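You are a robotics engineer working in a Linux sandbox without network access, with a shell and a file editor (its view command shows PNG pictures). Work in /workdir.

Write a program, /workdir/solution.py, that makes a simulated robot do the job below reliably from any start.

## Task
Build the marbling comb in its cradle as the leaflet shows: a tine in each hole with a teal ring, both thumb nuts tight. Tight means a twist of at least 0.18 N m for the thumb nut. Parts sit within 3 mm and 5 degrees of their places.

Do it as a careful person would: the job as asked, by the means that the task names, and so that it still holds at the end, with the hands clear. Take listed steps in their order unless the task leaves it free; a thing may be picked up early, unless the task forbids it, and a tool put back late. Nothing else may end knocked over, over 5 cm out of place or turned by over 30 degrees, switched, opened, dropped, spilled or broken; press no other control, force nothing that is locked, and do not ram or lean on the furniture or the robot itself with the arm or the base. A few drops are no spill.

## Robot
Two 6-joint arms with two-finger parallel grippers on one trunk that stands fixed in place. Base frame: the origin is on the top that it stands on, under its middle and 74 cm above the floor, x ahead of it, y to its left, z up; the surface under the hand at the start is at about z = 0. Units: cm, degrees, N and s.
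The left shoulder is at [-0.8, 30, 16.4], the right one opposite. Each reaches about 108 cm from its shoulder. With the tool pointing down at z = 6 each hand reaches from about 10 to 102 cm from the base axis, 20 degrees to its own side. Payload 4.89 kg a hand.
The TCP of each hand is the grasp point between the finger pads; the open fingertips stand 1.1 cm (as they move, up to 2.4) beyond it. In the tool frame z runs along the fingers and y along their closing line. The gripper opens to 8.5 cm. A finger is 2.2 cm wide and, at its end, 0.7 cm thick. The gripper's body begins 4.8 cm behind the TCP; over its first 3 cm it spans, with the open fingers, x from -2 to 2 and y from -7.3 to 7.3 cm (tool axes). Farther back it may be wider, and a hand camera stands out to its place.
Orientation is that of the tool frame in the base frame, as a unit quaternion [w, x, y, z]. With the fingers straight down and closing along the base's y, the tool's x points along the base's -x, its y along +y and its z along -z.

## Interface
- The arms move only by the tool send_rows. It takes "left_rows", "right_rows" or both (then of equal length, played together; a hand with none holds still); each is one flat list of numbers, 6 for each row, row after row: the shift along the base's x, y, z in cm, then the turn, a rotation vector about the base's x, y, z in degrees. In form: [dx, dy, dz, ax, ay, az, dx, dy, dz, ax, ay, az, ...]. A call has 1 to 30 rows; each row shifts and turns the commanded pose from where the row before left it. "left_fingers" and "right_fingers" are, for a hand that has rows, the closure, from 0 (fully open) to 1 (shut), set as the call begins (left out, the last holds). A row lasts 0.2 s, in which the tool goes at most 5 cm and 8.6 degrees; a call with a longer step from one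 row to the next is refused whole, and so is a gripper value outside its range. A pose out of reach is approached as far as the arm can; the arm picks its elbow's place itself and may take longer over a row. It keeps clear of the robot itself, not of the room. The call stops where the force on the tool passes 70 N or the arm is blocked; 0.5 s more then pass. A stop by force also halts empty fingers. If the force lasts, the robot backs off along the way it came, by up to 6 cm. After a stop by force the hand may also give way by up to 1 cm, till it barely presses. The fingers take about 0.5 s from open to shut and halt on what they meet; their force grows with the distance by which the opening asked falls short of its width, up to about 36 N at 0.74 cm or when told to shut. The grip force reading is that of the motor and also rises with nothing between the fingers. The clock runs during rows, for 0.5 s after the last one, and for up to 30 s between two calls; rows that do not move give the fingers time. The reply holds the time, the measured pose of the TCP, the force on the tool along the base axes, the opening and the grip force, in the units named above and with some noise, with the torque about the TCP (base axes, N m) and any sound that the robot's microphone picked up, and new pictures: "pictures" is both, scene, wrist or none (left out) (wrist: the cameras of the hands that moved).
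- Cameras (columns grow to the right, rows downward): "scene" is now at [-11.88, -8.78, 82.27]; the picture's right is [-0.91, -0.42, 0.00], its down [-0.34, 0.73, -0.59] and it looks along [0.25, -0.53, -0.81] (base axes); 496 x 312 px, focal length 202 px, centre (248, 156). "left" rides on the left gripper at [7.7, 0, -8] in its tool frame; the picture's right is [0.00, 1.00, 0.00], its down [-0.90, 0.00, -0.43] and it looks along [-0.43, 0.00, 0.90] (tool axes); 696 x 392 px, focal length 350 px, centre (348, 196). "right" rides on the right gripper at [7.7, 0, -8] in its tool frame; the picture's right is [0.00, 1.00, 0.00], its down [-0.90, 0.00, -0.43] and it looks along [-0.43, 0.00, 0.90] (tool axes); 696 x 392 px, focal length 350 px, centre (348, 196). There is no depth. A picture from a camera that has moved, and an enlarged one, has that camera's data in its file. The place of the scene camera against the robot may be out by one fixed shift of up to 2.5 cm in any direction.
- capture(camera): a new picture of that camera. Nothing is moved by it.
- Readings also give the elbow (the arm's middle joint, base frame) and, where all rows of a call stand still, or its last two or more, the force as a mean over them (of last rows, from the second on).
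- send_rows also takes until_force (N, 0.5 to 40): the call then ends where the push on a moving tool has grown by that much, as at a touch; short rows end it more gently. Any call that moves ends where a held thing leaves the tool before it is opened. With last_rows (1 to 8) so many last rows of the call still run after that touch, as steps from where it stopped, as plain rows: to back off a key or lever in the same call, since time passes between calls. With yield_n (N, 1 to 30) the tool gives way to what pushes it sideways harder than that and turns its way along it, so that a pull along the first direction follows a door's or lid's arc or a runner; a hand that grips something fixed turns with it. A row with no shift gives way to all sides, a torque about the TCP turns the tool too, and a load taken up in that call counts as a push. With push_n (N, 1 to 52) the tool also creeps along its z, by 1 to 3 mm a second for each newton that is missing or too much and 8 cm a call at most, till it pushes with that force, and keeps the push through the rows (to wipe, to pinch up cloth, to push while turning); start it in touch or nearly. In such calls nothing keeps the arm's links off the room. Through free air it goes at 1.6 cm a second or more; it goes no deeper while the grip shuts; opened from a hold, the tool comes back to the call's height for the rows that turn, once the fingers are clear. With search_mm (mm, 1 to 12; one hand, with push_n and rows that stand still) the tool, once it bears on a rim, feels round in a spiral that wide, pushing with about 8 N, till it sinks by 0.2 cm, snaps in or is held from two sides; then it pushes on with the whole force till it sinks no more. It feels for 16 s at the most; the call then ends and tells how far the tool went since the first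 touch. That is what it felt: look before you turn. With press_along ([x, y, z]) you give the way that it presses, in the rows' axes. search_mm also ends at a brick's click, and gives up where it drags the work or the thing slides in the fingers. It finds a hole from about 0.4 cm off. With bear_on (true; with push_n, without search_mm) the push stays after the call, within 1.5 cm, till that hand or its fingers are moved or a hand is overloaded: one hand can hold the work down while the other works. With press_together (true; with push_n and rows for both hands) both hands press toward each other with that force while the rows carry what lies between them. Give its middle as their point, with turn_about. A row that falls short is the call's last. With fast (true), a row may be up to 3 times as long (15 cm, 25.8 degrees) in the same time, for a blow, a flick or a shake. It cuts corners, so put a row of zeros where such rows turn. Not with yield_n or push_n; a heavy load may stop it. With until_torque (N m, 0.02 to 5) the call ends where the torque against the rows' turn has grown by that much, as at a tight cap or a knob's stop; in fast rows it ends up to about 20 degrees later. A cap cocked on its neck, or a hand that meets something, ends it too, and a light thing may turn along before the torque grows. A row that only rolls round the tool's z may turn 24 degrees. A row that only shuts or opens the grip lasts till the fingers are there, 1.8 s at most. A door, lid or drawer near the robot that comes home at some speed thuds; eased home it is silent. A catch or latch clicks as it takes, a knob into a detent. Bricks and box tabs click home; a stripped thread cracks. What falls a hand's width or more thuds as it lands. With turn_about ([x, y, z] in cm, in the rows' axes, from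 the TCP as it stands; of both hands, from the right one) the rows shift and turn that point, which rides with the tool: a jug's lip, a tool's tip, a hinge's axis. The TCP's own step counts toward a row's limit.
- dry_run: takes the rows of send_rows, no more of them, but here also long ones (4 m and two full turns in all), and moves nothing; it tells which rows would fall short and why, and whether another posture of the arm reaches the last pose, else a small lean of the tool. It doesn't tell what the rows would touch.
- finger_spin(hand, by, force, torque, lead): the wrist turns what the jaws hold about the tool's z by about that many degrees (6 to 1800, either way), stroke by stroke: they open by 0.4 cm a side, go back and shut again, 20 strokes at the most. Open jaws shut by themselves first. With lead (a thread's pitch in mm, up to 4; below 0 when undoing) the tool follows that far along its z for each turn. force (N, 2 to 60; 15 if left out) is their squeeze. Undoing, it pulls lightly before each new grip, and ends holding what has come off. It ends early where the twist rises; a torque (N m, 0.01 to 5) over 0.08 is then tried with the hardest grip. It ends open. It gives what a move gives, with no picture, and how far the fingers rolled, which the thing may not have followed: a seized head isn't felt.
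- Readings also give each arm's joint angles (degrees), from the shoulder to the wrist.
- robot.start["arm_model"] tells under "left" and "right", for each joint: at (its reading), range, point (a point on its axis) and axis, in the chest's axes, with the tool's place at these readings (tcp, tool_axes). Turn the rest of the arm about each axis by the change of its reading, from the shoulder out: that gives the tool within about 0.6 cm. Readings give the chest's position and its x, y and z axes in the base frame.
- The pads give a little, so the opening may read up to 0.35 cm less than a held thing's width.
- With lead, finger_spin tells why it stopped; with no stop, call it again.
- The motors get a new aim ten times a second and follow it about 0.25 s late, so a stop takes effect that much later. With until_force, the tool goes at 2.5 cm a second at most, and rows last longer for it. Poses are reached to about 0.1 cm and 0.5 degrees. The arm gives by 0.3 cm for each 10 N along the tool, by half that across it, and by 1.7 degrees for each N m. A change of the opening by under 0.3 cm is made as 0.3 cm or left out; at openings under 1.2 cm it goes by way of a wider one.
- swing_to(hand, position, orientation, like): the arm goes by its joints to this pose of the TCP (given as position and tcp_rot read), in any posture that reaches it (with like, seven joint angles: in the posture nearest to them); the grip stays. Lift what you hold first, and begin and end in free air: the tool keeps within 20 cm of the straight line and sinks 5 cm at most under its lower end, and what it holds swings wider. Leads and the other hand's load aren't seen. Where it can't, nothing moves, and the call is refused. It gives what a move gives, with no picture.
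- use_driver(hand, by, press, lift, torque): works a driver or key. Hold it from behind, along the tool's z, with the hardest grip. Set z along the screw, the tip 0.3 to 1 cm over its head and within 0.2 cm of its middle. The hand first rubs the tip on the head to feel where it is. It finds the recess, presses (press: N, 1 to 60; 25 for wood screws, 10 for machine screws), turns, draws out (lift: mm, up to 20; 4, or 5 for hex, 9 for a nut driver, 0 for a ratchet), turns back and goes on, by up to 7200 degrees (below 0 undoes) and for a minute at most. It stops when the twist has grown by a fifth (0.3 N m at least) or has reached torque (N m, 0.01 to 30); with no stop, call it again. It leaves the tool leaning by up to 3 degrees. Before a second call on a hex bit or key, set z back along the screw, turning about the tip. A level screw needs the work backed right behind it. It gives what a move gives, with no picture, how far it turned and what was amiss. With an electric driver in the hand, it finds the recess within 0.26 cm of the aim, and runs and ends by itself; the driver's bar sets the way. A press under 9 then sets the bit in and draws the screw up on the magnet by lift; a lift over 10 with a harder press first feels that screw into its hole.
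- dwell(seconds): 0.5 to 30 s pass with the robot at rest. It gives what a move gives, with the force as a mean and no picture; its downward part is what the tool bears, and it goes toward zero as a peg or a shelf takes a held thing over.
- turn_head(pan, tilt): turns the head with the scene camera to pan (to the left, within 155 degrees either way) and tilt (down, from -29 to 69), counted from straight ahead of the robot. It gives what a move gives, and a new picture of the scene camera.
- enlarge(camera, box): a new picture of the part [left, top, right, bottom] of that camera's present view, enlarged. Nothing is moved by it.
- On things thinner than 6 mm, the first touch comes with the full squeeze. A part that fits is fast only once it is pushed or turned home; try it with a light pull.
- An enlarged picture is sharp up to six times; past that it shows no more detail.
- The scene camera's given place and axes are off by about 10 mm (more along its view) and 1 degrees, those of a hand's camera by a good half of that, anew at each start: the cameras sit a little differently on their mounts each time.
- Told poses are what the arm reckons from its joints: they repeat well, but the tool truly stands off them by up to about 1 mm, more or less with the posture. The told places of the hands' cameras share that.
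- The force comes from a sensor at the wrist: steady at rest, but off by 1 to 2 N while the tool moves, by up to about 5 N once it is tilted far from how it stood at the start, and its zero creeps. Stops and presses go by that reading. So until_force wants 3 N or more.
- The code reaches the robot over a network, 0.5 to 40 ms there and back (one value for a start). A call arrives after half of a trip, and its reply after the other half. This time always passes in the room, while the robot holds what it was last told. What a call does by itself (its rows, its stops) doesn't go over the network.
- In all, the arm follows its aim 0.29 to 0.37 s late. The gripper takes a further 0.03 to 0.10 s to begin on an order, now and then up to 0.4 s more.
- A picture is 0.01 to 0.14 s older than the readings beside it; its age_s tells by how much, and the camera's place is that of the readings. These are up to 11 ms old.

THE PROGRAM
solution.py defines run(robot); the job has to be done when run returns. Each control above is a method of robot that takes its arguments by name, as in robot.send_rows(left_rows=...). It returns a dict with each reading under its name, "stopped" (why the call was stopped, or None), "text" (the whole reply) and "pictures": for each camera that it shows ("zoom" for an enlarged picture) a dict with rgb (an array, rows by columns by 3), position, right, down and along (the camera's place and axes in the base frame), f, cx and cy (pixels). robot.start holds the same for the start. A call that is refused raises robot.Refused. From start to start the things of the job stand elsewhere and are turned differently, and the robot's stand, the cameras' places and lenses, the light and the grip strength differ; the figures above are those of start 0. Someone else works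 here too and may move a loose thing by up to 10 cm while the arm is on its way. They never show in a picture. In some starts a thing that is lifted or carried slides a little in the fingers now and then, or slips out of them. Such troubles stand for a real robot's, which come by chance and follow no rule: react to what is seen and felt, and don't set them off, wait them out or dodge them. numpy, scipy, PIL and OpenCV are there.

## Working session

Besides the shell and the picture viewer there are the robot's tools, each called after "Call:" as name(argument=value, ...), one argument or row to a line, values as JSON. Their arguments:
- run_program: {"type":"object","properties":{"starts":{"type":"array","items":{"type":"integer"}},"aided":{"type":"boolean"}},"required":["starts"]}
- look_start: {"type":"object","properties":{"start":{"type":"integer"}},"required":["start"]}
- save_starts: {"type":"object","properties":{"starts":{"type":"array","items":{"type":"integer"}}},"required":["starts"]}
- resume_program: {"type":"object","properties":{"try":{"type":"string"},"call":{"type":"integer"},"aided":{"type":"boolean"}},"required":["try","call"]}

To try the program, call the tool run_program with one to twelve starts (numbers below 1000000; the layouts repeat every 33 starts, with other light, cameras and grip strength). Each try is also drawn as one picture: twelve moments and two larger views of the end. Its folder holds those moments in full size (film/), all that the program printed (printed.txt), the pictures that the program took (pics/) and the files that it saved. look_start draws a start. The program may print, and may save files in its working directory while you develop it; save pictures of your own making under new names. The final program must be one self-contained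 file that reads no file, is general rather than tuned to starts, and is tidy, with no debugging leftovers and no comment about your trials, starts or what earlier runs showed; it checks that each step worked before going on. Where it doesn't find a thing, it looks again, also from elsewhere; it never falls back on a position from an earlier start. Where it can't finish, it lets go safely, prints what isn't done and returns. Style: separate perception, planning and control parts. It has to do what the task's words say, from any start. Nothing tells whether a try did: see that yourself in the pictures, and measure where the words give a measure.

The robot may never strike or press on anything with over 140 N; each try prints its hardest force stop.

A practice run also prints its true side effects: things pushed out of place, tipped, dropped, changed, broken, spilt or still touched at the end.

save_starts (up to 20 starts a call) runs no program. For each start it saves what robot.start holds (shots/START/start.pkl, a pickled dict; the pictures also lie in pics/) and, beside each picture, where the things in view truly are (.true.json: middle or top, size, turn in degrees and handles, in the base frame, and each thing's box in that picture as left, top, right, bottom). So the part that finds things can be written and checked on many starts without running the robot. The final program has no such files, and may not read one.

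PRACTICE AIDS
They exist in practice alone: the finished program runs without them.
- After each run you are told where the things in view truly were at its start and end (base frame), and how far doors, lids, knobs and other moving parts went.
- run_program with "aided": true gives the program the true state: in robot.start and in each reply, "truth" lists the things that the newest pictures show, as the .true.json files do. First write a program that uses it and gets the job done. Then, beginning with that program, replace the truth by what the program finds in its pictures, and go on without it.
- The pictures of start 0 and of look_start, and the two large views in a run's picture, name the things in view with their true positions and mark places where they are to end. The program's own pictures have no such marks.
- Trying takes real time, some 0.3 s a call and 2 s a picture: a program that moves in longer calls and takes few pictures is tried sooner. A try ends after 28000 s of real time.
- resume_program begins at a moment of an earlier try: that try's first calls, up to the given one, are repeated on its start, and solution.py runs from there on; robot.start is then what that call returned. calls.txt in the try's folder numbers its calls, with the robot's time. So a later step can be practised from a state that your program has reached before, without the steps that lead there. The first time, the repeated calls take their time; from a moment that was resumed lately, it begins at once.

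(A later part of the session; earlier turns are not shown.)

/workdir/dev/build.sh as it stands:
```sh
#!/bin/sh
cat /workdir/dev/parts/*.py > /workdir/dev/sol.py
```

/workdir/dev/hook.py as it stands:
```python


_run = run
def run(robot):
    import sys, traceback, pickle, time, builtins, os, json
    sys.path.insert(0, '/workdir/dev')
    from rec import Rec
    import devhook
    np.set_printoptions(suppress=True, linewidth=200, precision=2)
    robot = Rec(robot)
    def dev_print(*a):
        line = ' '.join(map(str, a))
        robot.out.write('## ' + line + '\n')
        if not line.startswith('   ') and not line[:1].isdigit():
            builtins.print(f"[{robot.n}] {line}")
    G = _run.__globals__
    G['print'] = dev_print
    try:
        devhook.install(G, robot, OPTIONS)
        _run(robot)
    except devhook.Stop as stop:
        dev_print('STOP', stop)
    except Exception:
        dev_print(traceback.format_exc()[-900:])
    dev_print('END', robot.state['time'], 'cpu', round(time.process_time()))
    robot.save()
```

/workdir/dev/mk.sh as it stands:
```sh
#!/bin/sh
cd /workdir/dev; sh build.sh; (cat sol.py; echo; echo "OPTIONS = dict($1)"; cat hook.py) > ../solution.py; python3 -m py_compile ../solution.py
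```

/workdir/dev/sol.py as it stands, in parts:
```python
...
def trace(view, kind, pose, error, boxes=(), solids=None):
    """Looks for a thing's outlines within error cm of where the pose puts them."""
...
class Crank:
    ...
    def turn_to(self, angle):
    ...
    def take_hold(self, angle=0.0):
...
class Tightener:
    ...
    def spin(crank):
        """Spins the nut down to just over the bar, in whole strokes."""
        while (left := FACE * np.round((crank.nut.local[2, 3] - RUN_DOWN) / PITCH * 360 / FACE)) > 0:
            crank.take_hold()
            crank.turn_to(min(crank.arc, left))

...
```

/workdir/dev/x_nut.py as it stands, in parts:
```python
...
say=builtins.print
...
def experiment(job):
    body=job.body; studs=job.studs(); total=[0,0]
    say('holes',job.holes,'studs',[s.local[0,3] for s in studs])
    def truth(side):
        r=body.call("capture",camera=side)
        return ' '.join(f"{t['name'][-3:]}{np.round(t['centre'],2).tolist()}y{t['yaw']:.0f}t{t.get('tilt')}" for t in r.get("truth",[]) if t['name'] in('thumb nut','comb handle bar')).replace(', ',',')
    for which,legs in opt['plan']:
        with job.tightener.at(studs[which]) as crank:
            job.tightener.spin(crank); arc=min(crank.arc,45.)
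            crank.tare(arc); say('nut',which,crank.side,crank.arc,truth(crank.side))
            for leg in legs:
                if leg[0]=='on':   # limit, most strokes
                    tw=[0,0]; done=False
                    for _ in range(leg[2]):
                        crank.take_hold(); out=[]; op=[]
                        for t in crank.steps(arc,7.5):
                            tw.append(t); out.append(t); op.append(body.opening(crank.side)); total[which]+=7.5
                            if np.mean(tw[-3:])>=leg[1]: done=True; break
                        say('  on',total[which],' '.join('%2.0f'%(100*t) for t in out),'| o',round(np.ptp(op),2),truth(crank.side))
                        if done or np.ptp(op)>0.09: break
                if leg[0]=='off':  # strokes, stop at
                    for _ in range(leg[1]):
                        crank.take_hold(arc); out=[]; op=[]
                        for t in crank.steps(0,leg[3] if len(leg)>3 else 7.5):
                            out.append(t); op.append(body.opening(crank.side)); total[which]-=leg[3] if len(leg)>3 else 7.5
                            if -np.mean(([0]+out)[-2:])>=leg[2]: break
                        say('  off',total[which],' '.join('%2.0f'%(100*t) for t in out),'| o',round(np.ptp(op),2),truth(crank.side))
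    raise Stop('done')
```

Call:
resume_program(
  try="056_start452",
  call=434,
  aided=true,
)

```text
start 452: the program ran to its end; ended at 1093 s after 221 calls; force stops 0; side effects: none; picture: runs/058_start452/film.png
truly, at the start (base frame, cm): comb spine middle [32.2, 29.7, 2.4], turned -39.0 degrees; comb tine middle [39.8, 47.7, 3.3], turned -121.0 degrees; comb tine middle [37.6, 44.3, 3.3], turned -121.0 degrees; comb tine middle [35.5, 41.0, 3.3], turned -121.0 degrees; comb handle bar middle [20.6, 9.8, 1.8], turned 16.0 degrees; thumb nut middle [55.8, 34.9, 0.7], turned -155.0 degrees; thumb nut middle [-5.5, 12.0, 0.7], turned -60.0 degrees; comb leaflet middle [40.9, 0.4, 13.3], turned -130.0 degrees; tine holder middle [37.6, 44.4, 1.4], turned -123.0 degrees; walnut bow tie middle [47.4, 58.0, 0.7], turned -41.0 degrees; walnut bow tie middle [51.3, 54.1, 0.7], turned -51.0 degrees; walnut bow tie middle [55.2, 50.2, 0.7], turned -42.0 degrees; short frame bar middle [58.1, 60.9, 0.9], turned -48.0 degrees; walnut bow tie middle [59.0, 46.3, 0.7], turned -37.0 degrees; short frame bar middle [63.7, 66.6, 0.9], turned -42.0 degrees
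truly, at the end (base frame, cm): comb spine middle [13.8, 20.2, 7.2], turned -135.0 degrees; comb tine middle [14.2, 21.9, 4.3], turned 61.0 degrees; comb tine middle [10.0, 17.6, 4.3], turned 1.0 degrees; comb tine middle [18.5, 26.1, 4.3], turned -178.0 degrees; comb handle bar middle [13.8, 20.1, 9.0], turned -135.0 degrees; thumb nut middle [6.5, 12.8, 9.1], turned -154.0 degrees; thumb nut middle [21.1, 27.5, 9.1], turned 66.0 degrees; tine holder middle [6.9, -8.9, 1.4], turned -157.0 degrees; comb leaflet middle [40.9, 0.4, 13.3], turned -130.0 degrees
resume (np.float64(0.10000000000000142), '/workdir/runs/056_start452/snaps.pkl', (434, 'screw'))
holes [(np.float64(-7.5), -0.9), (np.float64(-4.5), 0.9), (np.float64(-1.5), -0.9), (np.float64(1.5), 0.9), (np.float64(4.5), -0.9), (np.float64(7.5), 0.9)] studs [np.float64(-10.4), np.float64(10.4)]
nut 0 left 180.0 bar[13.8,20.1,9.0]y-135t0 nut[6.4,12.8,9.1]y-112t0 nut[21.1,27.5,9.1]y-82t0
  on 45.0  2  3 -1  5 12 18 | o 0.0 bar[13.8,20.1,9.0]y-135t0 nut[6.4,12.8,9.1]y-156t0 nut[21.1,27.5,9.1]y-82t0
nut 1 right 180.0 bar[13.8,20.1,9.0]y-135t0 nut[6.4,12.8,9.1]y-156t0 nut[21.1,27.4,9.1]y-82t0
  on 45.0  3  4  3  6  4  3 | o 0.0 bar[13.8,20.0,9.0]y-135t0 nut[6.4,12.8,9.1]y-156t0 nut[21.1,27.4,9.1]y-126t0
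  on 90.0  3  5  5  3  4  4 | o 0.0 bar[13.8,20.0,9.0]y-135t0 nut[6.4,12.8,9.1]y-156t0 nut[21.1,27.4,9.1]y-171t0
  on 135.0  7  6  8  8  6  7 | o 0.0 bar[13.8,20.0,9.0]y-135t0 nut[6.4,12.8,9.1]y-156t0 nut[21.1,27.4,9.1]y144t0
  on 180.0  5  8 10 11 16 18 | o 0.0 bar[13.8,20.1,9.0]y-135t0 nut[6.4,12.8,9.1]y-156t0 nut[21.1,27.5,9.1]y99t0
  on 217.5 22 22 24 37 33 | o 0.0 bar[13.8,20.0,9.0]y-135t0 nut[6.4,12.8,9.1]y-156t0 nut[21.1,27.4,9.1]y63t0
  off 202.5 -1  7 -7 -23 -26 | o 0.09 bar[13.8,20.1,9.0]y-135t0 nut[6.5,12.8,9.1]y-156t0 nut[21.1,27.5,9.1]y66t0
nut 0 left 180.0 bar[13.8,20.1,9.0]y-135t0 nut[6.5,12.8,9.1]y-156t0 nut[21.1,27.5,9.1]y66t0
  off 39.0 -22 -34 | o 0.05 bar[13.8,20.1,9.0]y-135t0 nut[6.5,12.8,9.1]y-154t0 nut[21.1,27.5,9.1]y66t0
  on 84.0 36 29 21 11  3 26 | o 0.21 bar[13.8,20.1,9.0]y-135t0 nut[6.4,12.8,9.1]y-157t0 nut[21.2,27.5,9.1]y66t0
  off 78.0 -31 -35 | o 0.05 bar[13.8,20.1,9.0]y-135t0 nut[6.5,12.8,9.1]y-155t0 nut[21.1,27.5,9.1]y66t0
[221] STOP done
[221] END 1092.5 cpu 4
```

```bash
cd /workdir/runs; cat 058_start452/printed.txt | cut -c1-220
```

```text
resume (np.float64(0.10000000000000142), '/workdir/runs/056_start452/snaps.pkl', (434, 'screw'))
holes [(np.float64(-7.5), -0.9), (np.float64(-4.5), 0.9), (np.float64(-1.5), -0.9), (np.float64(1.5), 0.9), (np.float64(4.5), -0.9), (np.float64(7.5), 0.9)] studs [np.float64(-10.4), np.float64(10.4)]
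nut 0 left 180.0 bar[13.8,20.1,9.0]y-135t0 nut[6.4,12.8,9.1]y-112t0 nut[21.1,27.5,9.1]y-82t0
  on 45.0  2  3 -1  5 12 18 | o 0.0 bar[13.8,20.1,9.0]y-135t0 nut[6.4,12.8,9.1]y-156t0 nut[21.1,27.5,9.1]y-82t0
nut 1 right 180.0 bar[13.8,20.1,9.0]y-135t0 nut[6.4,12.8,9.1]y-156t0 nut[21.1,27.4,9.1]y-82t0
  on 45.0  3  4  3  6  4  3 | o 0.0 bar[13.8,20.0,9.0]y-135t0 nut[6.4,12.8,9.1]y-156t0 nut[21.1,27.4,9.1]y-126t0
  on 90.0  3  5  5  3  4  4 | o 0.0 bar[13.8,20.0,9.0]y-135t0 nut[6.4,12.8,9.1]y-156t0 nut[21.1,27.4,9.1]y-171t0
  on 135.0  7  6  8  8  6  7 | o 0.0 bar[13.8,20.0,9.0]y-135t0 nut[6.4,12.8,9.1]y-156t0 nut[21.1,27.4,9.1]y144t0
  on 180.0  5  8 10 11 16 18 | o 0.0 bar[13.8,20.1,9.0]y-135t0 nut[6.4,12.8,9.1]y-156t0 nut[21.1,27.5,9.1]y99t0
  on 217.5 22 22 24 37 33 | o 0.0 bar[13.8,20.0,9.0]y-135t0 nut[6.4,12.8,9.1]y-156t0 nut[21.1,27.4,9.1]y63t0
  off 202.5 -1  7 -7 -23 -26 | o 0.09 bar[13.8,20.1,9.0]y-135t0 nut[6.5,12.8,9.1]y-156t0 nut[21.1,27.5,9.1]y66t0
nut 0 left 180.0 bar[13.8,20.1,9.0]y-135t0 nut[6.5,12.8,9.1]y-156t0 nut[21.1,27.5,9.1]y66t0
  off 39.0 -22 -34 | o 0.05 bar[13.8,20.1,9.0]y-135t0 nut[6.5,12.8,9.1]y-154t0 nut[21.1,27.5,9.1]y66t0
  on 84.0 36 29 21 11  3 26 | o 0.21 bar[13.8,20.1,9.0]y-135t0 nut[6.4,12.8,9.1]y-157t0 nut[21.2,27.5,9.1]y66t0
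  off 78.0 -31 -35 | o 0.05 bar[13.8,20.1,9.0]y-135t0 nut[6.5,12.8,9.1]y-155t0 nut[21.1,27.5,9.1]y66t0
[221] STOP done
[221] END 1092.5 cpu 4
```

```bash
cd /workdir/runs; for r in 056_start4{20,21,22,23,25,26,27,28,29,43}; do echo == $r; grep '^##' $r/trace.txt | awk '/ screw /{n++} n>=2' | grep -E 'screw|steps|wound|holds' | sed -E 's/\[2\.[0-9, .]*\]//; s/0\.([0-9]{2})/\1/g; s/ +/ /g' | awk '/screw/{if(b)print b; b=$0; k=0; next} {a[++k]=$0; if($0~/holds/){b=b" ||"a[k-2]" |"a[k-1]" |"$0; h=1} else if(h){b=b" |"$0; h=0}} END{print b}' | sed 's/##//g' | cut -c1-260; done; grep -il "crack" 05[678]_*/trace.txt
```

```text
== 056_start420
 1113 screw left 45.0 8.0 || steps [22 23 31 0.3 35 27]  | steps [0.2 16 09 04 29 0.3 ]  | holds [ 0. 01 -28 -24] | steps [ 19 19 09 -01 36 33] 
 1656 screw left 180.0 2.0 || | wound [23 25 33 0.4 38]  | holds [ 0. -07 -02 -13 -36] | steps [0.2 12 02 24 32 29] 
== 056_start421
 1270 screw left 45.0 7.9 || steps [18 22 29 27 38 27]  | wound [38 44]  | holds [ 0. -23 -27] | wound [28 43 34] 
 1718 screw left 180.0 2.0 || | wound [0.3 0.3 46]  | holds [ 0. -19 -16] | wound [ 02 -07 37 38 42] 
== 056_start422
 856 screw left 45.0 8.0 || steps [34 29 23 0.2 15 02]  | steps [22 0.4 26 33 18 11]  | holds [ 0. -28 -26] | steps [-09 35 32 28 23 12] 
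 1328 screw left 180.0 2.0 || steps [33 0.3 28 0.3 0.3 37]  | steps [31 23 0.2 18 07 09]  | holds [ 0. -26 -18] | steps [0.3 25 15 16 06 16] 
== 056_start423
 838 screw left 45.0 7.9 || steps [21 19 18 26 17 12]  | steps [ 07 -01 19 29 0.2 0.2 ]  | holds [ 0. -07 -08 02 -16 -26] | steps [03 05 01 24 0.2 21] 
 1344 screw left 180.0 2.0 || steps [23 28 24 0.3 23 23]  | steps [16 08 02 19 31 21]  | holds [ 0. -03 02 -18 -0.3 ] | steps [19 09 03 22 28 22] 
== 056_start425
 875 screw left 45.0 7.9 || steps [18 0.2 23 22 26 18]  | steps [0.2 12 05 17 32 23]  | holds [ 0. 03 -01 -14 -17] | steps [21 14 02 19 29 23] 
 1351 screw left 180.0 2.0 || steps [ 23 21 18 12 05 -06]  | steps [25 21 19 15 11 01]  | holds not [ 0. -15 -12 -16 -13 -13 -0.1 -08 -03 -02 -0.1 ] | steps [ 21 18 15 09 05 -06] 
 1514 screw left 45.0 7.9
 1540 screw left 180.0 2.0 || steps [-06 26 23 21 18 08]  | steps [02 15 24 19 15 12]  | holds [ 0. -13 -15 -08 -07 -02 01 -19 -0.2 ] | steps [-04 23 21 18 16 0.1 ] 
 1647 screw left 45.0 7.9 || steps [ 22 15 11 -01 28 34]  | steps [ 25 17 0. -05 0.3 28]  | holds [ 0. 06 -13 -23] | steps [ 21 18 06 -02 36 34] 
== 056_start426
 826 screw left 45.0 7.9 || steps [05 06 14 15 0.2 24]  | wound [21 24 27 37 39 36]  | holds [ 0. 08 02 -21 -35] | steps [ 31 05 -0. -03 38 35] 
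 1272 screw left 180.0 2.0 || steps [ 0.3 26 17 04 -13 28]  | steps [ 38 32 28 25 14 -0. ]  | holds [ 0. -29 -24] | wound [33 31 45] 
== 056_start427
 962 screw right 45.0 12.7 || steps [37 27 27 17 23]  | steps [29 37 35 12 25]  | holds [ 0. -21 -25] | wound [42 32 41] 
 1438 screw left 135.0 2.6 || steps [0.3 26 21 17 05 15]  | steps [32 36 28 26 19 04]  | holds [ 0. -25 -23] | steps [0.3 31 35 26 19 07] 
== 056_start428
 1556 screw left 45.0 7.9 || steps [ 34 26 22 28 09 -04]  | steps [36 37 15 22 07 04]  | holds [ 0. -33] | wound [0.4 41 39] 
 2050 screw left 180.0 2.0 || steps [ 27 24 18 08 -06 33]  | steps [27 16 19 16 02 18]  | holds [ 0. -28 -25] | steps [ 25 22 18 12 -05 36] 
== 056_start429
 1086 screw right 37.5 11.9 || steps [-02 02 25 29 21]  | steps [-07 13 17 32 27]  | holds [ 0. 06 -05 -12 -14 -23] | steps [ 0.1 09 26 27 -02] 
 1607 screw left 180.0 2.5 || steps [24 23 24 31 33 38]  | wound [42]  | holds [ 0. -38] | steps [42 27 26 17 13 03] 
== 056_start443
 976 screw right 45.0 12.8 || steps [23 21 17 19]  | steps [33 35 13 0.1 ]  | holds [ 0. -23 -15] | steps [26 42 26 01 18] 
 1484 screw left 135.0 2.6 || steps [ 22 21 15 0.1 -01 17]  | steps [ 23 18 06 02 -06 -14]  | holds [ 0. -22 -21] | steps [ 0.2 18 14 06 -06 28] 
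```

```bash
cd /workdir/dev; sh mk.sh "extra='/workdir/dev/x_nut.py',runs='056_*',plan=[(1,[('off',5,9)]),(0,[('off',2,9)]),(1,[('on',.3,4)]),(0,[('on',.13,4)]),(1,[('on',.35,6),('off',1,.25,4.5)]),(0,[('on',.35,2),('off',1,.25,4.5)])]"
```

```text
(no output)
```

Call:
resume_program(
  try="056_start452",
  call=680,
  aided=true,
)

```text
start 452: the program ran to its end; ended at 1535 s after 283 calls; force stops 0; side effects: none; picture: runs/059_start452/film.png
truly, at the start (base frame, cm): comb spine middle [32.2, 29.7, 2.4], turned -39.0 degrees; comb tine middle [39.8, 47.7, 3.3], turned -121.0 degrees; comb tine middle [37.6, 44.3, 3.3], turned -121.0 degrees; comb tine middle [35.5, 41.0, 3.3], turned -121.0 degrees; comb handle bar middle [20.6, 9.8, 1.8], turned 16.0 degrees; thumb nut middle [55.8, 34.9, 0.7], turned -155.0 degrees; thumb nut middle [-5.5, 12.0, 0.7], turned -60.0 degrees; comb leaflet middle [40.9, 0.4, 13.3], turned -130.0 degrees; tine holder middle [37.6, 44.4, 1.4], turned -123.0 degrees; walnut bow tie middle [47.4, 58.0, 0.7], turned -41.0 degrees; walnut bow tie middle [51.3, 54.1, 0.7], turned -51.0 degrees; walnut bow tie middle [55.2, 50.2, 0.7], turned -42.0 degrees; short frame bar middle [58.1, 60.9, 0.9], turned -48.0 degrees; walnut bow tie middle [59.0, 46.3, 0.7], turned -37.0 degrees; short frame bar middle [63.7, 66.6, 0.9], turned -42.0 degrees
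truly, at the end (base frame, cm): comb spine middle [13.8, 20.1, 7.2], turned -135.0 degrees; comb tine middle [14.2, 21.8, 4.3], turned 61.0 degrees; comb tine middle [10.0, 17.6, 4.3], turned 2.0 degrees; comb tine middle [18.4, 26.1, 4.3], turned -162.0 degrees; comb handle bar middle [13.8, 20.0, 9.0], turned -135.0 degrees; thumb nut middle [6.4, 12.7, 9.1], turned -128.0 degrees; thumb nut middle [21.1, 27.5, 9.1], turned 69.0 degrees; tine holder middle [6.9, -8.9, 1.4], turned -157.0 degrees; comb leaflet middle [40.9, 0.4, 13.3], turned -130.0 degrees
crew'))
holes [(np.float64(-7.5), -0.9), (np.float64(-4.5), 0.9), (np.float64(-1.5), -0.9), (np.float64(1.5), 0.9), (np.float64(4.5), -0.9), (np.float64(7.5), 0.9)] studs [np.float64(-10.4), np.float64(10.4)]
nut 1 right 180.0 bar[13.8,20.1,9.0]y-135t0 nut[6.4,12.8,9.1]y171t0 nut[21.2,27.5,9.1]y62t0
  off -45.0 -1 -10 -9 -7 -9 -11 | o 0.05 bar[13.8,20.0,9.0]y-135t0 nut[6.4,12.7,9.1]y171t0 nut[21.1,27.5,9.1]y98t0
  off -90.0 -4 -5 -6 -4 -5 -4 | o 0.0 bar[13.8,20.0,9.0]y-135t0 nut[6.4,12.7,9.1]y171t0 nut[21.1,27.4,9.1]y143t0
  off -135.0 -11 -7 -5 -4 -7 -5 | o 0.0 bar[13.7,20.0,9.0]y-135t0 nut[6.4,12.7,9.1]y171t0 nut[21.1,27.5,9.1]y-173t0
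  off -180.0 -6 -8 -3 -6 -7 -2 | o 0.0 bar[13.7,20.0,9.0]y-134t0 nut[6.4,12.7,9.1]y171t0 nut[21.1,27.5,9.1]y-128t0
  off -225.0 -6 -6 -4 -4 -6 -4 | o 0.0 bar[13.7,20.0,9.0]y-134t0 nut[6.4,12.7,9.1]y171t0 nut[21.1,27.5,9.1]y-83t0
nut 0 left 180.0 bar[13.7,20.0,9.0]y-134t0 nut[6.4,12.7,9.1]y171t0 nut[21.1,27.5,9.1]y-83t0
  off -45.0 10 -21 -27 -20 -14 -13 | o 0.09 bar[13.8,20.1,9.0]y-134t0 nut[6.5,12.8,9.1]y-160t0 nut[21.1,27.6,9.1]y-83t0
  off -90.0 -16 -8 -6 -3 -0  1 | o 0.0 bar[13.8,20.1,9.0]y-135t0 nut[6.5,12.8,9.1]y-115t0 nut[21.1,27.5,9.1]y-83t0
nut 1 right 180.0 bar[13.8,20.0,9.0]y-135t0 nut[6.4,12.7,9.1]y-115t0 nut[21.1,27.4,9.1]y-173t0
  on -180.0  2  2  1  4  1  3 | o 0.0 bar[13.8,20.0,9.0]y-135t0 nut[6.4,12.7,9.1]y-115t0 nut[21.1,27.4,9.1]y142t0
  on -135.0  3  1  5 13 14 14 | o 0.0 bar[13.8,20.0,9.0]y-135t0 nut[6.4,12.8,9.1]y-115t0 nut[21.1,27.4,9.1]y98t0
  on -97.5 18 25 26 29 36 | o 0.05 bar[13.8,20.0,9.0]y-135t0 nut[6.4,12.8,9.1]y-115t0 nut[21.1,27.4,9.1]y63t0
nut 0 left 180.0 bar[13.8,20.0,9.0]y-135t0 nut[6.4,12.8,9.1]y-115t0 nut[21.1,27.4,9.1]y63t0
  on -75.0 21 27 | o 0.0 bar[13.8,20.1,9.0]y-135t0 nut[6.4,12.8,9.1]y-124t0 nut[21.2,27.5,9.1]y63t0
nut 1 right 180.0 bar[13.8,20.1,9.0]y-135t0 nut[6.4,12.8,9.1]y-125t0 nut[21.2,27.5,9.1]y63t0
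  on -52.5 24 15  6 -8 40 39 | o 0.21 bar[13.8,20.0,9.0]y-135t0 nut[6.4,12.8,9.1]y-125t0 nut[21.1,27.4,9.1]y62t0
  off -70.5  7 -9 -33 -33 | o 0.09 bar[13.8,20.0,9.0]y-135t0 nut[6.4,12.7,9.1]y-124t0 nut[21.1,27.5,9.1]y68t0
nut 0 left 180.0 bar[13.8,20.0,9.0]y-135t0 nut[6.4,12.7,9.1]y-124t0 nut[21.1,27.4,9.1]y68t0
  on -45.0 -8 41 43 36 | o 0.09 bar[13.8,20.1,9.0]y-135t0 nut[6.4,12.8,9.1]y-132t0 nut[21.2,27.5,9.1]y68t0
  off -76.5 -20 -18 -5  1  8 -19 -31 | o 0.21 bar[13.8,20.0,9.0]y-135t0 nut[6.4,12.7,9.1]y-128t0 nut[21.1,27.5,9.1]y69t0
[283] STOP done
[283] END 1534.7 cpu 7
```

```bash
cd /workdir/dev; python3 - <<'EOF'
s=open('x_nut.py').read()
s=s.replace("            job.tightener.spin(crank); arc=min(crank.arc,45.)\n","""            arc=min(crank.arc,45.); say('before',truth(crank.side))
            if legs and legs[0][0]=='spin':
                left=legs[0][1]
                while left>0:
                    crank.take_hold(); a=min(crank.arc,left); crank.turn_to(a); left-=a
                    say('  spin',left,truth(crank.side)[-62:])
""")
open('x_nut.py','w').write(s)
EOF
sh mk.sh "extra='/workdir/dev/x_nut.py',runs='056_*',plan=[(1,[('spin',1935)]),(0,[('spin',2025),('on',.35,4),('on',.5,1),('on',.5,1)]),(1,[('on',.35,10),('off',1,.25,2.25)])]"
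```

```text
(no output)
```

Call:
resume_program(
  try="056_start452",
  call=361,
  aided=true,
)

```text
start 452: the program ran to its end; ended at 1125 s after 352 calls; force stops 0; side effects: none; picture: runs/060_start452/film.png
truly, at the start (base frame, cm): comb spine middle [32.2, 29.7, 2.4], turned -39.0 degrees; comb tine middle [39.8, 47.7, 3.3], turned -121.0 degrees; comb tine middle [37.6, 44.3, 3.3], turned -121.0 degrees; comb tine middle [35.5, 41.0, 3.3], turned -121.0 degrees; comb handle bar middle [20.6, 9.8, 1.8], turned 16.0 degrees; thumb nut middle [55.8, 34.9, 0.7], turned -155.0 degrees; thumb nut middle [-5.5, 12.0, 0.7], turned -60.0 degrees; comb leaflet middle [40.9, 0.4, 13.3], turned -130.0 degrees; tine holder middle [37.6, 44.4, 1.4], turned -123.0 degrees; walnut bow tie middle [47.4, 58.0, 0.7], turned -41.0 degrees; walnut bow tie middle [51.3, 54.1, 0.7], turned -51.0 degrees; walnut bow tie middle [55.2, 50.2, 0.7], turned -42.0 degrees; short frame bar middle [58.1, 60.9, 0.9], turned -48.0 degrees; walnut bow tie middle [59.0, 46.3, 0.7], turned -37.0 degrees; short frame bar middle [63.7, 66.6, 0.9], turned -42.0 degrees
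truly, at the end (base frame, cm): comb spine middle [13.8, 20.1, 7.2], turned -135.0 degrees; comb tine middle [14.2, 21.7, 4.3], turned 56.0 degrees; comb tine middle [9.9, 17.5, 4.3], turned 1.0 degrees; comb handle bar middle [13.8, 20.0, 9.0], turned -135.0 degrees; thumb nut middle [6.4, 12.7, 9.1], turned 157.0 degrees; thumb nut middle [21.1, 27.4, 9.1], turned -173.0 degrees; tine holder middle [37.6, 44.4, 1.4], turned -123.0 degrees; comb leaflet middle [40.9, 0.4, 13.3], turned -130.0 degrees; tine holder middle [6.9, -8.9, 1.4], turned -157.0 degrees
-135t0 nut[6.4,12.8,9.6]y128t0 nut[21.1,27.5,9.2]y8t0
  spin 1485.0 0.1,9.0]y-135t0 nut[6.4,12.8,9.5]y-53t0 nut[21.1,27.5,9.2]y8t0
  spin 1305.0 0.2,9.0]y-135t1 nut[6.3,12.9,9.5]y127t1 nut[21.0,27.5,9.2]y8t1
  spin 1125.0 0.1,9.0]y-135t0 nut[6.4,12.8,9.4]y-53t0 nut[21.1,27.5,9.2]y8t0
  spin 945.0 0.1,9.0]y-135t0 nut[6.4,12.8,9.4]y127t0 nut[21.1,27.5,9.2]y8t0
  spin 765.0 0.1,9.0]y-135t0 nut[6.4,12.8,9.3]y-53t0 nut[21.1,27.5,9.2]y8t0
  spin 585.0 0.1,9.0]y-135t0 nut[6.4,12.8,9.3]y127t0 nut[21.1,27.5,9.2]y8t0
  spin 405.0 0.1,9.0]y-135t0 nut[6.4,12.8,9.2]y-53t0 nut[21.1,27.5,9.2]y8t0
  spin 225.0 0.1,9.0]y-135t0 nut[6.4,12.8,9.2]y126t0 nut[21.1,27.5,9.2]y8t0
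  spin 45.0 0.1,9.0]y-135t0 nut[6.4,12.8,9.1]y-54t0 nut[21.1,27.5,9.2]y8t0
  spin 0.0 .2,9.0]y-135t0 nut[6.4,12.8,9.1]y-100t0 nut[21.1,27.5,9.2]y8t0
nut 0 left 180.0 bar[13.8,20.2,9.0]y-135t0 nut[6.4,12.8,9.1]y-100t0 nut[21.1,27.5,9.2]y8t0
  on 45.0  2  1  1  5 -0  1 | o 0.0 bar[13.7,20.1,9.0]y-135t0 nut[6.4,12.8,9.1]y-145t0 nut[21.1,27.5,9.2]y8t0
  on 90.0 10 10 13 14 23 15 | o 0.05 bar[13.7,20.1,9.0]y-135t0 nut[6.4,12.8,9.1]y177t0 nut[21.1,27.4,9.2]y8t0
  on 135.0 18  4 -10 24 32 27 | o 0.21 bar[13.7,20.1,9.0]y-135t0 nut[6.4,12.8,9.1]y166t0 nut[21.2,27.5,9.2]y8t0
  on 180.0 23 18 12  2 -5 28 | o 0.16 bar[13.7,20.1,9.1]y-135t0 nut[6.4,12.8,9.2]y161t0 nut[21.2,27.5,9.2]y8t0
  on 225.0 35 20 15 11  1  9 | o 0.21 bar[13.7,20.1,9.0]y-135t0 nut[6.4,12.8,9.1]y157t0 nut[21.2,27.5,9.2]y8t0
before bar[13.7,20.1,9.0]y-135t0 nut[6.4,12.8,9.1]y157t0 nut[21.2,27.5,9.2]y8t0
nut 1 right 180.0 bar[13.7,20.1,9.0]y-135t0 nut[6.4,12.8,9.1]y157t0 nut[21.2,27.5,9.2]y8t0
  on 45.0 -5  8  7  9  5  5 | o 0.0 bar[13.8,20.1,9.0]y-135t0 nut[6.4,12.8,9.1]y157t0 nut[21.1,27.4,9.1]y-37t0
  on 90.0  4  6  6  7  8  6 | o 0.0 bar[13.8,20.0,9.0]y-135t0 nut[6.4,12.8,9.1]y157t0 nut[21.1,27.4,9.1]y-82t0
  on 135.0  7  7  9  8  6  8 | o 0.0 bar[13.8,20.0,9.0]y-135t0 nut[6.4,12.8,9.1]y157t0 nut[21.1,27.4,9.1]y-127t0
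  on 180.0 10  9 10  9 10 10 | o 0.0 bar[13.8,20.1,9.0]y-135t0 nut[6.4,12.8,9.1]y157t0 nut[21.2,27.5,9.1]y-171t0
  on 225.0  8  9  8 15 10  9 | o 0.0 bar[13.8,20.0,9.0]y-135t0 nut[6.4,12.8,9.1]y157t0 nut[21.1,27.4,9.1]y144t0
  on 270.0 46 33 24 14  2 13 | o 0.21 bar[13.8,20.0,9.0]y-135t0 nut[6.4,12.8,9.1]y157t0 nut[21.1,27.4,9.1]y141t0
  off 225.0 -5 -6 -7 -8 -6 -10 -7 -6 -6 -4 -5 -6 -11 -6 -6 -4 -6 -7 -7 -7 | o 0.0 bar[13.8,20.0,9.0]y-135t0 nut[6.4,12.7,9.1]y157t0 nut[21.1,27.4,9.2]y-174t0
[352] STOP done
[352] END 1125.3 cpu 6
```

```bash
cd /workdir/runs; cat 060_start452/printed.txt | cut -c1-220
```

```text
resume (np.float64(0.11999999999999744), '/workdir/runs/056_start452/snaps.pkl', (361, 'screw'))
holes [(np.float64(-7.5), -0.9), (np.float64(-4.5), 0.9), (np.float64(-1.5), -0.9), (np.float64(1.5), 0.9), (np.float64(4.5), -0.9), (np.float64(7.5), 0.9)] studs [np.float64(-10.4), np.float64(10.4)]
before bar[13.8,20.1,9.0]y-135t0 nut[6.5,12.8,9.7]y128t0 nut[21.2,27.5,9.7]y142t0
  spin 1755.0 1,9.0]y-135t0 nut[6.5,12.8,9.7]y128t0 nut[21.2,27.5,9.6]y-38t0
  spin 1575.0 1,9.0]y-135t0 nut[6.5,12.8,9.7]y128t0 nut[21.2,27.5,9.6]y142t0
  spin 1395.0 1,9.0]y-135t0 nut[6.4,12.8,9.7]y128t0 nut[21.2,27.5,9.5]y-38t0
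  spin 1215.0 1,9.0]y-135t0 nut[6.4,12.8,9.7]y128t0 nut[21.1,27.5,9.5]y142t0
  spin 1035.0 1,9.0]y-135t0 nut[6.4,12.8,9.7]y128t0 nut[21.2,27.5,9.4]y-38t0
  spin 855.0 1,9.0]y-135t0 nut[6.4,12.8,9.7]y128t0 nut[21.1,27.5,9.4]y142t0
  spin 675.0 1,9.0]y-135t0 nut[6.4,12.8,9.7]y128t0 nut[21.1,27.5,9.4]y-38t0
  spin 495.0 1,9.0]y-135t0 nut[6.4,12.8,9.7]y128t0 nut[21.2,27.5,9.3]y142t0
  spin 315.0 1,9.0]y-135t0 nut[6.4,12.8,9.7]y128t0 nut[21.1,27.5,9.2]y-38t0
  spin 135.0 1,9.0]y-135t0 nut[6.4,12.8,9.7]y128t0 nut[21.2,27.5,9.2]y143t0
  spin 0.0 0.1,9.0]y-135t0 nut[6.4,12.8,9.7]y128t0 nut[21.1,27.4,9.2]y8t0
nut 1 right 180.0 bar[13.7,20.1,9.0]y-135t0 nut[6.4,12.8,9.7]y128t0 nut[21.1,27.4,9.2]y8t0
before bar[13.7,20.1,9.0]y-135t0 nut[6.4,12.8,9.7]y128t0 nut[21.1,27.4,9.2]y8t0
  spin 1845.0 0.1,9.0]y-135t1 nut[6.3,12.8,9.6]y-52t1 nut[21.1,27.5,9.2]y8t1
  spin 1665.0 0.1,9.0]y-135t0 nut[6.4,12.8,9.6]y128t0 nut[21.1,27.5,9.2]y8t0
  spin 1485.0 0.1,9.0]y-135t0 nut[6.4,12.8,9.5]y-53t0 nut[21.1,27.5,9.2]y8t0
  spin 1305.0 0.2,9.0]y-135t1 nut[6.3,12.9,9.5]y127t1 nut[21.0,27.5,9.2]y8t1
  spin 1125.0 0.1,9.0]y-135t0 nut[6.4,12.8,9.4]y-53t0 nut[21.1,27.5,9.2]y8t0
  spin 945.0 0.1,9.0]y-135t0 nut[6.4,12.8,9.4]y127t0 nut[21.1,27.5,9.2]y8t0
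  spin 765.0 0.1,9.0]y-135t0 nut[6.4,12.8,9.3]y-53t0 nut[21.1,27.5,9.2]y8t0
  spin 585.0 0.1,9.0]y-135t0 nut[6.4,12.8,9.3]y127t0 nut[21.1,27.5,9.2]y8t0
  spin 405.0 0.1,9.0]y-135t0 nut[6.4,12.8,9.2]y-53t0 nut[21.1,27.5,9.2]y8t0
  spin 225.0 0.1,9.0]y-135t0 nut[6.4,12.8,9.2]y126t0 nut[21.1,27.5,9.2]y8t0
  spin 45.0 0.1,9.0]y-135t0 nut[6.4,12.8,9.1]y-54t0 nut[21.1,27.5,9.2]y8t0
  spin 0.0 .2,9.0]y-135t0 nut[6.4,12.8,9.1]y-100t0 nut[21.1,27.5,9.2]y8t0
nut 0 left 180.0 bar[13.8,20.2,9.0]y-135t0 nut[6.4,12.8,9.1]y-100t0 nut[21.1,27.5,9.2]y8t0
  on 45.0  2  1  1  5 -0  1 | o 0.0 bar[13.7,20.1,9.0]y-135t0 nut[6.4,12.8,9.1]y-145t0 nut[21.1,27.5,9.2]y8t0
  on 90.0 10 10 13 14 23 15 | o 0.05 bar[13.7,20.1,9.0]y-135t0 nut[6.4,12.8,9.1]y177t0 nut[21.1,27.4,9.2]y8t0
  on 135.0 18  4 -10 24 32 27 | o 0.21 bar[13.7,20.1,9.0]y-135t0 nut[6.4,12.8,9.1]y166t0 nut[21.2,27.5,9.2]y8t0
  on 180.0 23 18 12  2 -5 28 | o 0.16 bar[13.7,20.1,9.1]y-135t0 nut[6.4,12.8,9.2]y161t0 nut[21.2,27.5,9.2]y8t0
  on 225.0 35 20 15 11  1  9 | o 0.21 bar[13.7,20.1,9.0]y-135t0 nut[6.4,12.8,9.1]y157t0 nut[21.2,27.5,9.2]y8t0
before bar[13.7,20.1,9.0]y-135t0 nut[6.4,12.8,9.1]y157t0 nut[21.2,27.5,9.2]y8t0
nut 1 right 180.0 bar[13.7,20.1,9.0]y-135t0 nut[6.4,12.8,9.1]y157t0 nut[21.2,27.5,9.2]y8t0
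  on 45.0 -5  8  7  9  5  5 | o 0.0 bar[13.8,20.1,9.0]y-135t0 nut[6.4,12.8,9.1]y157t0 nut[21.1,27.4,9.1]y-37t0
  on 90.0  4  6  6  7  8  6 | o 0.0 bar[13.8,20.0,9.0]y-135t0 nut[6.4,12.8,9.1]y157t0 nut[21.1,27.4,9.1]y-82t0
  on 135.0  7  7  9  8  6  8 | o 0.0 bar[13.8,20.0,9.0]y-135t0 nut[6.4,12.8,9.1]y157t0 nut[21.1,27.4,9.1]y-127t0
  on 180.0 10  9 10  9 10 10 | o 0.0 bar[13.8,20.1,9.0]y-135t0 nut[6.4,12.8,9.1]y157t0 nut[21.2,27.5,9.1]y-171t0
  on 225.0  8  9  8 15 10  9 | o 0.0 bar[13.8,20.0,9.0]y-135t0 nut[6.4,12.8,9.1]y157t0 nut[21.1,27.4,9.1]y144t0
  on 270.0 46 33 24 14  2 13 | o 0.21 bar[13.8,20.0,9.0]y-135t0 nut[6.4,12.8,9.1]y157t0 nut[21.1,27.4,9.1]y141t0
  off 225.0 -5 -6 -7 -8 -6 -10 -7 -6 -6 -4 -5 -6 -11 -6 -6 -4 -6 -7 -7 -7 | o 0.0 bar[13.8,20.0,9.0]y-135t0 nut[6.4,12.7,9.1]y157t0 nut[21.1,27.4,9.2]y-174t0
[352] STOP done
[352] END 1125.3 cpu 6
```

```bash
cd /workdir/runs; for r in 056_start425 056_start429 056_start424; do echo == $r; python3 - <<EOF
import re
L=open('$r/trace.txt').read().split('\n')
for i,l in enumerate(L):
    if l.startswith('##') and 'holds' in l:
        n=len(re.findall(r'\[([^\]]*)\]',l)[0].split())
        print(l[:110]); 
        prev=[x for x in L[max(0,i-40):i] if not x.startswith('##')][-n:]
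        print('     ',[re.findall(r'o(?:pen\w*)?[ =:]*([0-9.]+)',x)[:1] for x in prev]) if 0 else print('     ',prev[-1][:200])
EOF
done; cat /workdir/dev/rec.py
```

```text
== 056_start425
##    holds [ 0.    0.03 -0.01 -0.14 -0.17]
      833 1316.6 send_rows l n3 d[-0.05 0.04 0.0 0.0 -0.0 4.5]  p[20.92 -50.64 11.32] F[1.6 -4.6 0.7] T[0.06 0.06 -0.11] o2.4 g20.9 
##    holds not [ 0.   -0.15 -0.12 -0.16 -0.13 -0.13 -0.1  -0.08 -0.03 -0.02 -0.1 ]
      939 1466.9 send_rows l n3 d[-0.0 -0.02 0.0 0.0 -0.0 4.5]  p[20.3 -30.56 11.18] F[0.0 0.3 0.1] T[-0.04 0.03 -0.06] o2.4 g20.7 
##    holds [ 0.   -0.13 -0.15 -0.08 -0.07 -0.02  0.01 -0.19 -0.2 ]
      1041 1613.7 send_rows l n3 d[-0.0 -0.02 0.0 -0.0 -0.0 4.5]  p[20.16 -30.48 11.21] F[-1.7 -2.2 0.6] T[0.02 0.2 -0.17] o2.43 g21.0 
##    holds [ 0.    0.06 -0.13 -0.23]
      1103 1699.1 send_rows l n3 d[-0.05 0.04 0.0 0.0 0.0 4.5]  p[21.05 -50.73 11.33] F[2.2 -0.7 1.1] T[-0.05 0.06 -0.21] o2.43 g21.3 
== 056_start429
##    holds [ 0.    0.06 -0.05 -0.12 -0.14 -0.23]
      1040 1564.9 send_rows r n3 d[-0.07 0.1 0.0 0.0 0.0 4.69]  p[21.8 -55.36 11.06] F[0.7 0.5 2.2] T[0.06 -0.15 -0.1] o2.44 g26.6 
##    holds [ 0.   -0.38]
      1096 1650.6 send_rows l n3 d[0.0 0.0 0.0 0.0 0.0 4.5]  p[20.6 -35.66 11.08] F[-1.7 2.4 1.3] T[0.02 0.15 -0.36] o2.47 g26.7 
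== 056_start424
##    holds [ 0.   -0.17 -0.08  0.02 -0.09 -0.26]
      829 1284.9 send_rows l n3 d[-0.05 0.03 0.0 0.0 -0.0 4.5]  p[20.91 -50.7 11.26] F[-2.5 -0.9 -1.5] T[-0.04 -0.27 -0.11] o2.41 g42.5 
##    holds not [ 0.   -0.08 -0.11 -0.11 -0.07 -0.05 -0.05 -0.07 -0.05 -0.07 -0.06]
      925 1414.0 send_rows l n3 d[-0.0 -0.02 0.0 0.0 -0.0 4.5]  p[20.31 -30.66 11.21] F[-0.6 -0.7 1.2] T[0.1 -0.02 -0.04] o2.59 g42.9 
##    holds not [ 0.   -0.1  -0.05 -0.04 -0.05 -0.03 -0.06 -0.03 -0.06 -0.06 -0.12]
      998 1515.7 send_rows l n3 d[-0.0 -0.02 0.0 0.0 -0.0 4.5]  p[20.23 -30.62 11.23] F[-0.4 0.4 1.2] T[-0.02 0.0 -0.07] o2.59 g43.0 
##    holds not [ 0.   -0.07 -0.06 -0.08 -0.07 -0.06 -0.05 -0.07 -0.04 -0.13 -0.06]
      1071 1617.3 send_rows l n3 d[-0.0 -0.02 0.0 0.0 -0.0 4.5]  p[20.19 -30.62 11.25] F[-2.8 -1.7 0.9] T[0.05 0.0 -0.02] o2.59 g42.6 
##    holds [ 0.   -0.14 -0.05  0.07 -0.21 -0.39]
      1138 1707.5 send_rows l n3 d[-0.05 0.03 0.0 0.0 -0.0 4.5]  p[20.89 -50.78 11.34] F[-2.1 0.9 -1.8] T[-0.13 -0.29 -0.22] o2.45 g43.0 
import pickle, numpy as np
class Rec:
    """wraps the robot, keeps the readings of each picture"""
    def __init__(s,robot): s._r=robot; s.start=robot.start; s.Refused=robot.Refused; s.log=[]; s.n=0; s.out=open('trace.txt','w',buffering=1); s.state={k:v for k,v in robot.start.items() if k not in('pictures','arm_model')}; s.first=dict(s.state)
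    def __getattr__(s,name):
        f=getattr(s._r,name)
        def g(**k):
            s.n+=1; r=f(**k); s.state.update({a:b for a,b in r.items() if a!='pictures'}); st=s.state
            if name in('capture','enlarge'): s.log.append((name,k['camera'],dict(s.state)))
            line=f"{s.n} {st['time']:.1f} {name}"
            for side in('left','right'):
                if side+'_rows' in k and name=='send_rows':
                    R=np.reshape(k[side+'_rows'],(-1,6))
                    line+=f" {side[0]} n{len(R)} d{R.sum(0).round(2).tolist()} {({a:round(b,2) for a,b in k.items() if 'rows' not in a}) or ''} p{st[side+'_position']} F{st[side+'_ft_force']} T{st[side+'_ft_torque']} o{st[side+'_opening']} g{st[side+'_grip_force']} {('TOUCH' if 'as much as was asked' in (r['stopped'] or '') else (r['stopped'] or ''))}"
            snd=[l for l in r['text'].split('\n') if 'sound' in l.lower() or 'heard' in l.lower()]
            s.out.write(line.replace(', ',' ')+(' '+' '.join(snd)[:80] if snd else '')+'\n')
            return r
        return g
    def save(s): pickle.dump((s.first,s.log),open('states.pkl','wb'))
```

```bash
cd /workdir/runs; python3 - <<'EOF'
import re,glob
for r in sorted(glob.glob('056_start*')):
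    L=open(r+'/trace.txt').read().split('\n')
    for i,l in enumerate(L):
        if l.startswith('##') and 'holds' in l:
            tw=re.findall(r'\[([^\]]*)\]',l)[0].split(); n=len(tw)
            prev=[x for x in L[max(0,i-40):i] if not x.startswith('##')][-n:]
            print(r[-3:],'NOT' if 'not' in l else 'ok ',re.findall(r' g([0-9.]+)',prev[-1]),' '.join('%s/%s'%(round(100*float(t)),re.findall(r' o([0-9.]+)',x)[0][2:]) for t,x in zip(tw,prev)))
EOF
```

```text
420 ok  ['25.0'] 0/48 1/45 -28/42 -24/42
420 ok  ['24.5'] 0/55 -7/52 -2/48 -13/42 -36/45
421 ok  ['39.8'] 0/52 -23/55 -27/55
421 ok  ['40.0'] 0/58 -19/58 -16/58
422 ok  ['37.3'] 0/55 -28/61 -26/61
422 ok  ['36.8'] 0/43 -26/43 -18/43
423 ok  ['21.4'] 0/59 -7/55 -8/52 2/48 -16/42 -26/42
423 ok  ['21.2'] 0/55 -3/52 2/45 -18/42 -30/42
424 ok  ['42.5'] 0/59 -17/56 -8/56 2/48 -9/45 -26/41
424 NOT ['42.9'] 0/59 -8/59 -11/59 -11/59 -7/59 -5/59 -5/59 -7/59 -5/59 -7/59 -6/59
424 NOT ['43.0'] 0/59 -10/59 -5/59 -4/59 -5/59 -3/59 -6/59 -3/59 -6/59 -6/59 -12/59
424 NOT ['42.6'] 0/59 -7/59 -6/59 -8/59 -7/59 -6/59 -5/59 -7/59 -4/59 -13/59 -6/59
424 ok  ['43.0'] 0/56 -14/56 -5/52 7/48 -21/41 -39/45
425 ok  ['20.9'] 0/53 3/48 -1/43 -14/4 -17/4
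425 NOT ['20.7'] 0/48 -15/53 -12/56 -16/56 -13/59 -13/59 -10/59 -8/56 -3/53 -2/48 -10/4
425 ok  ['21.0'] 0/59 -13/59 -15/59 -8/56 -7/56 -2/48 1/43 -19/4 -20/43
425 ok  ['21.3'] 0/53 6/43 -13/4 -23/43
426 ok  ['42.2'] 0/53 8/48 2/44 -21/39 -35/44
426 ok  ['41.9'] 0/53 -29/53 -24/55
427 ok  ['30.3'] 0/48 -21/48 -25/48
427 ok  ['30.6'] 0/52 -25/52 -23/55
428 ok  ['29.0'] 0/52 -33/52
428 ok  ['28.4'] 0/41 -28/45 -25/45
429 ok  ['26.6'] 0/52 6/47 -5/44 -12/39 -14/44 -23/44
429 ok  ['26.7'] 0/44 -38/47
443 ok  ['27.7'] 0/44 -23/44 -15/44
443 ok  ['27.9'] 0/44 -22/44 -21/44
452 ok  ['31.9'] 0/55 2/55 4/53 12/44 -13/39 -31/44
452 NOT ['31.8'] 0/53 3/48 -6/39 -7/39 -6/39 -9/39 -10/39 -7/39 -7/39 -7/39 -11/39
452 NOT ['31.5'] 0/53 1/48 -14/44 -6/39 -7/39 -9/39 -8/39 -8/39 -9/39 -5/39 -10/39
452 NOT ['31.7'] 0/53 3/48 0/44 -6/39 -5/39 -11/39 -6/39 -10/39 -5/39 -9/39 -7/39
452 ok  ['31.8'] 0/55 -7/55 1/48 2/44 -26/39 -36/44
```

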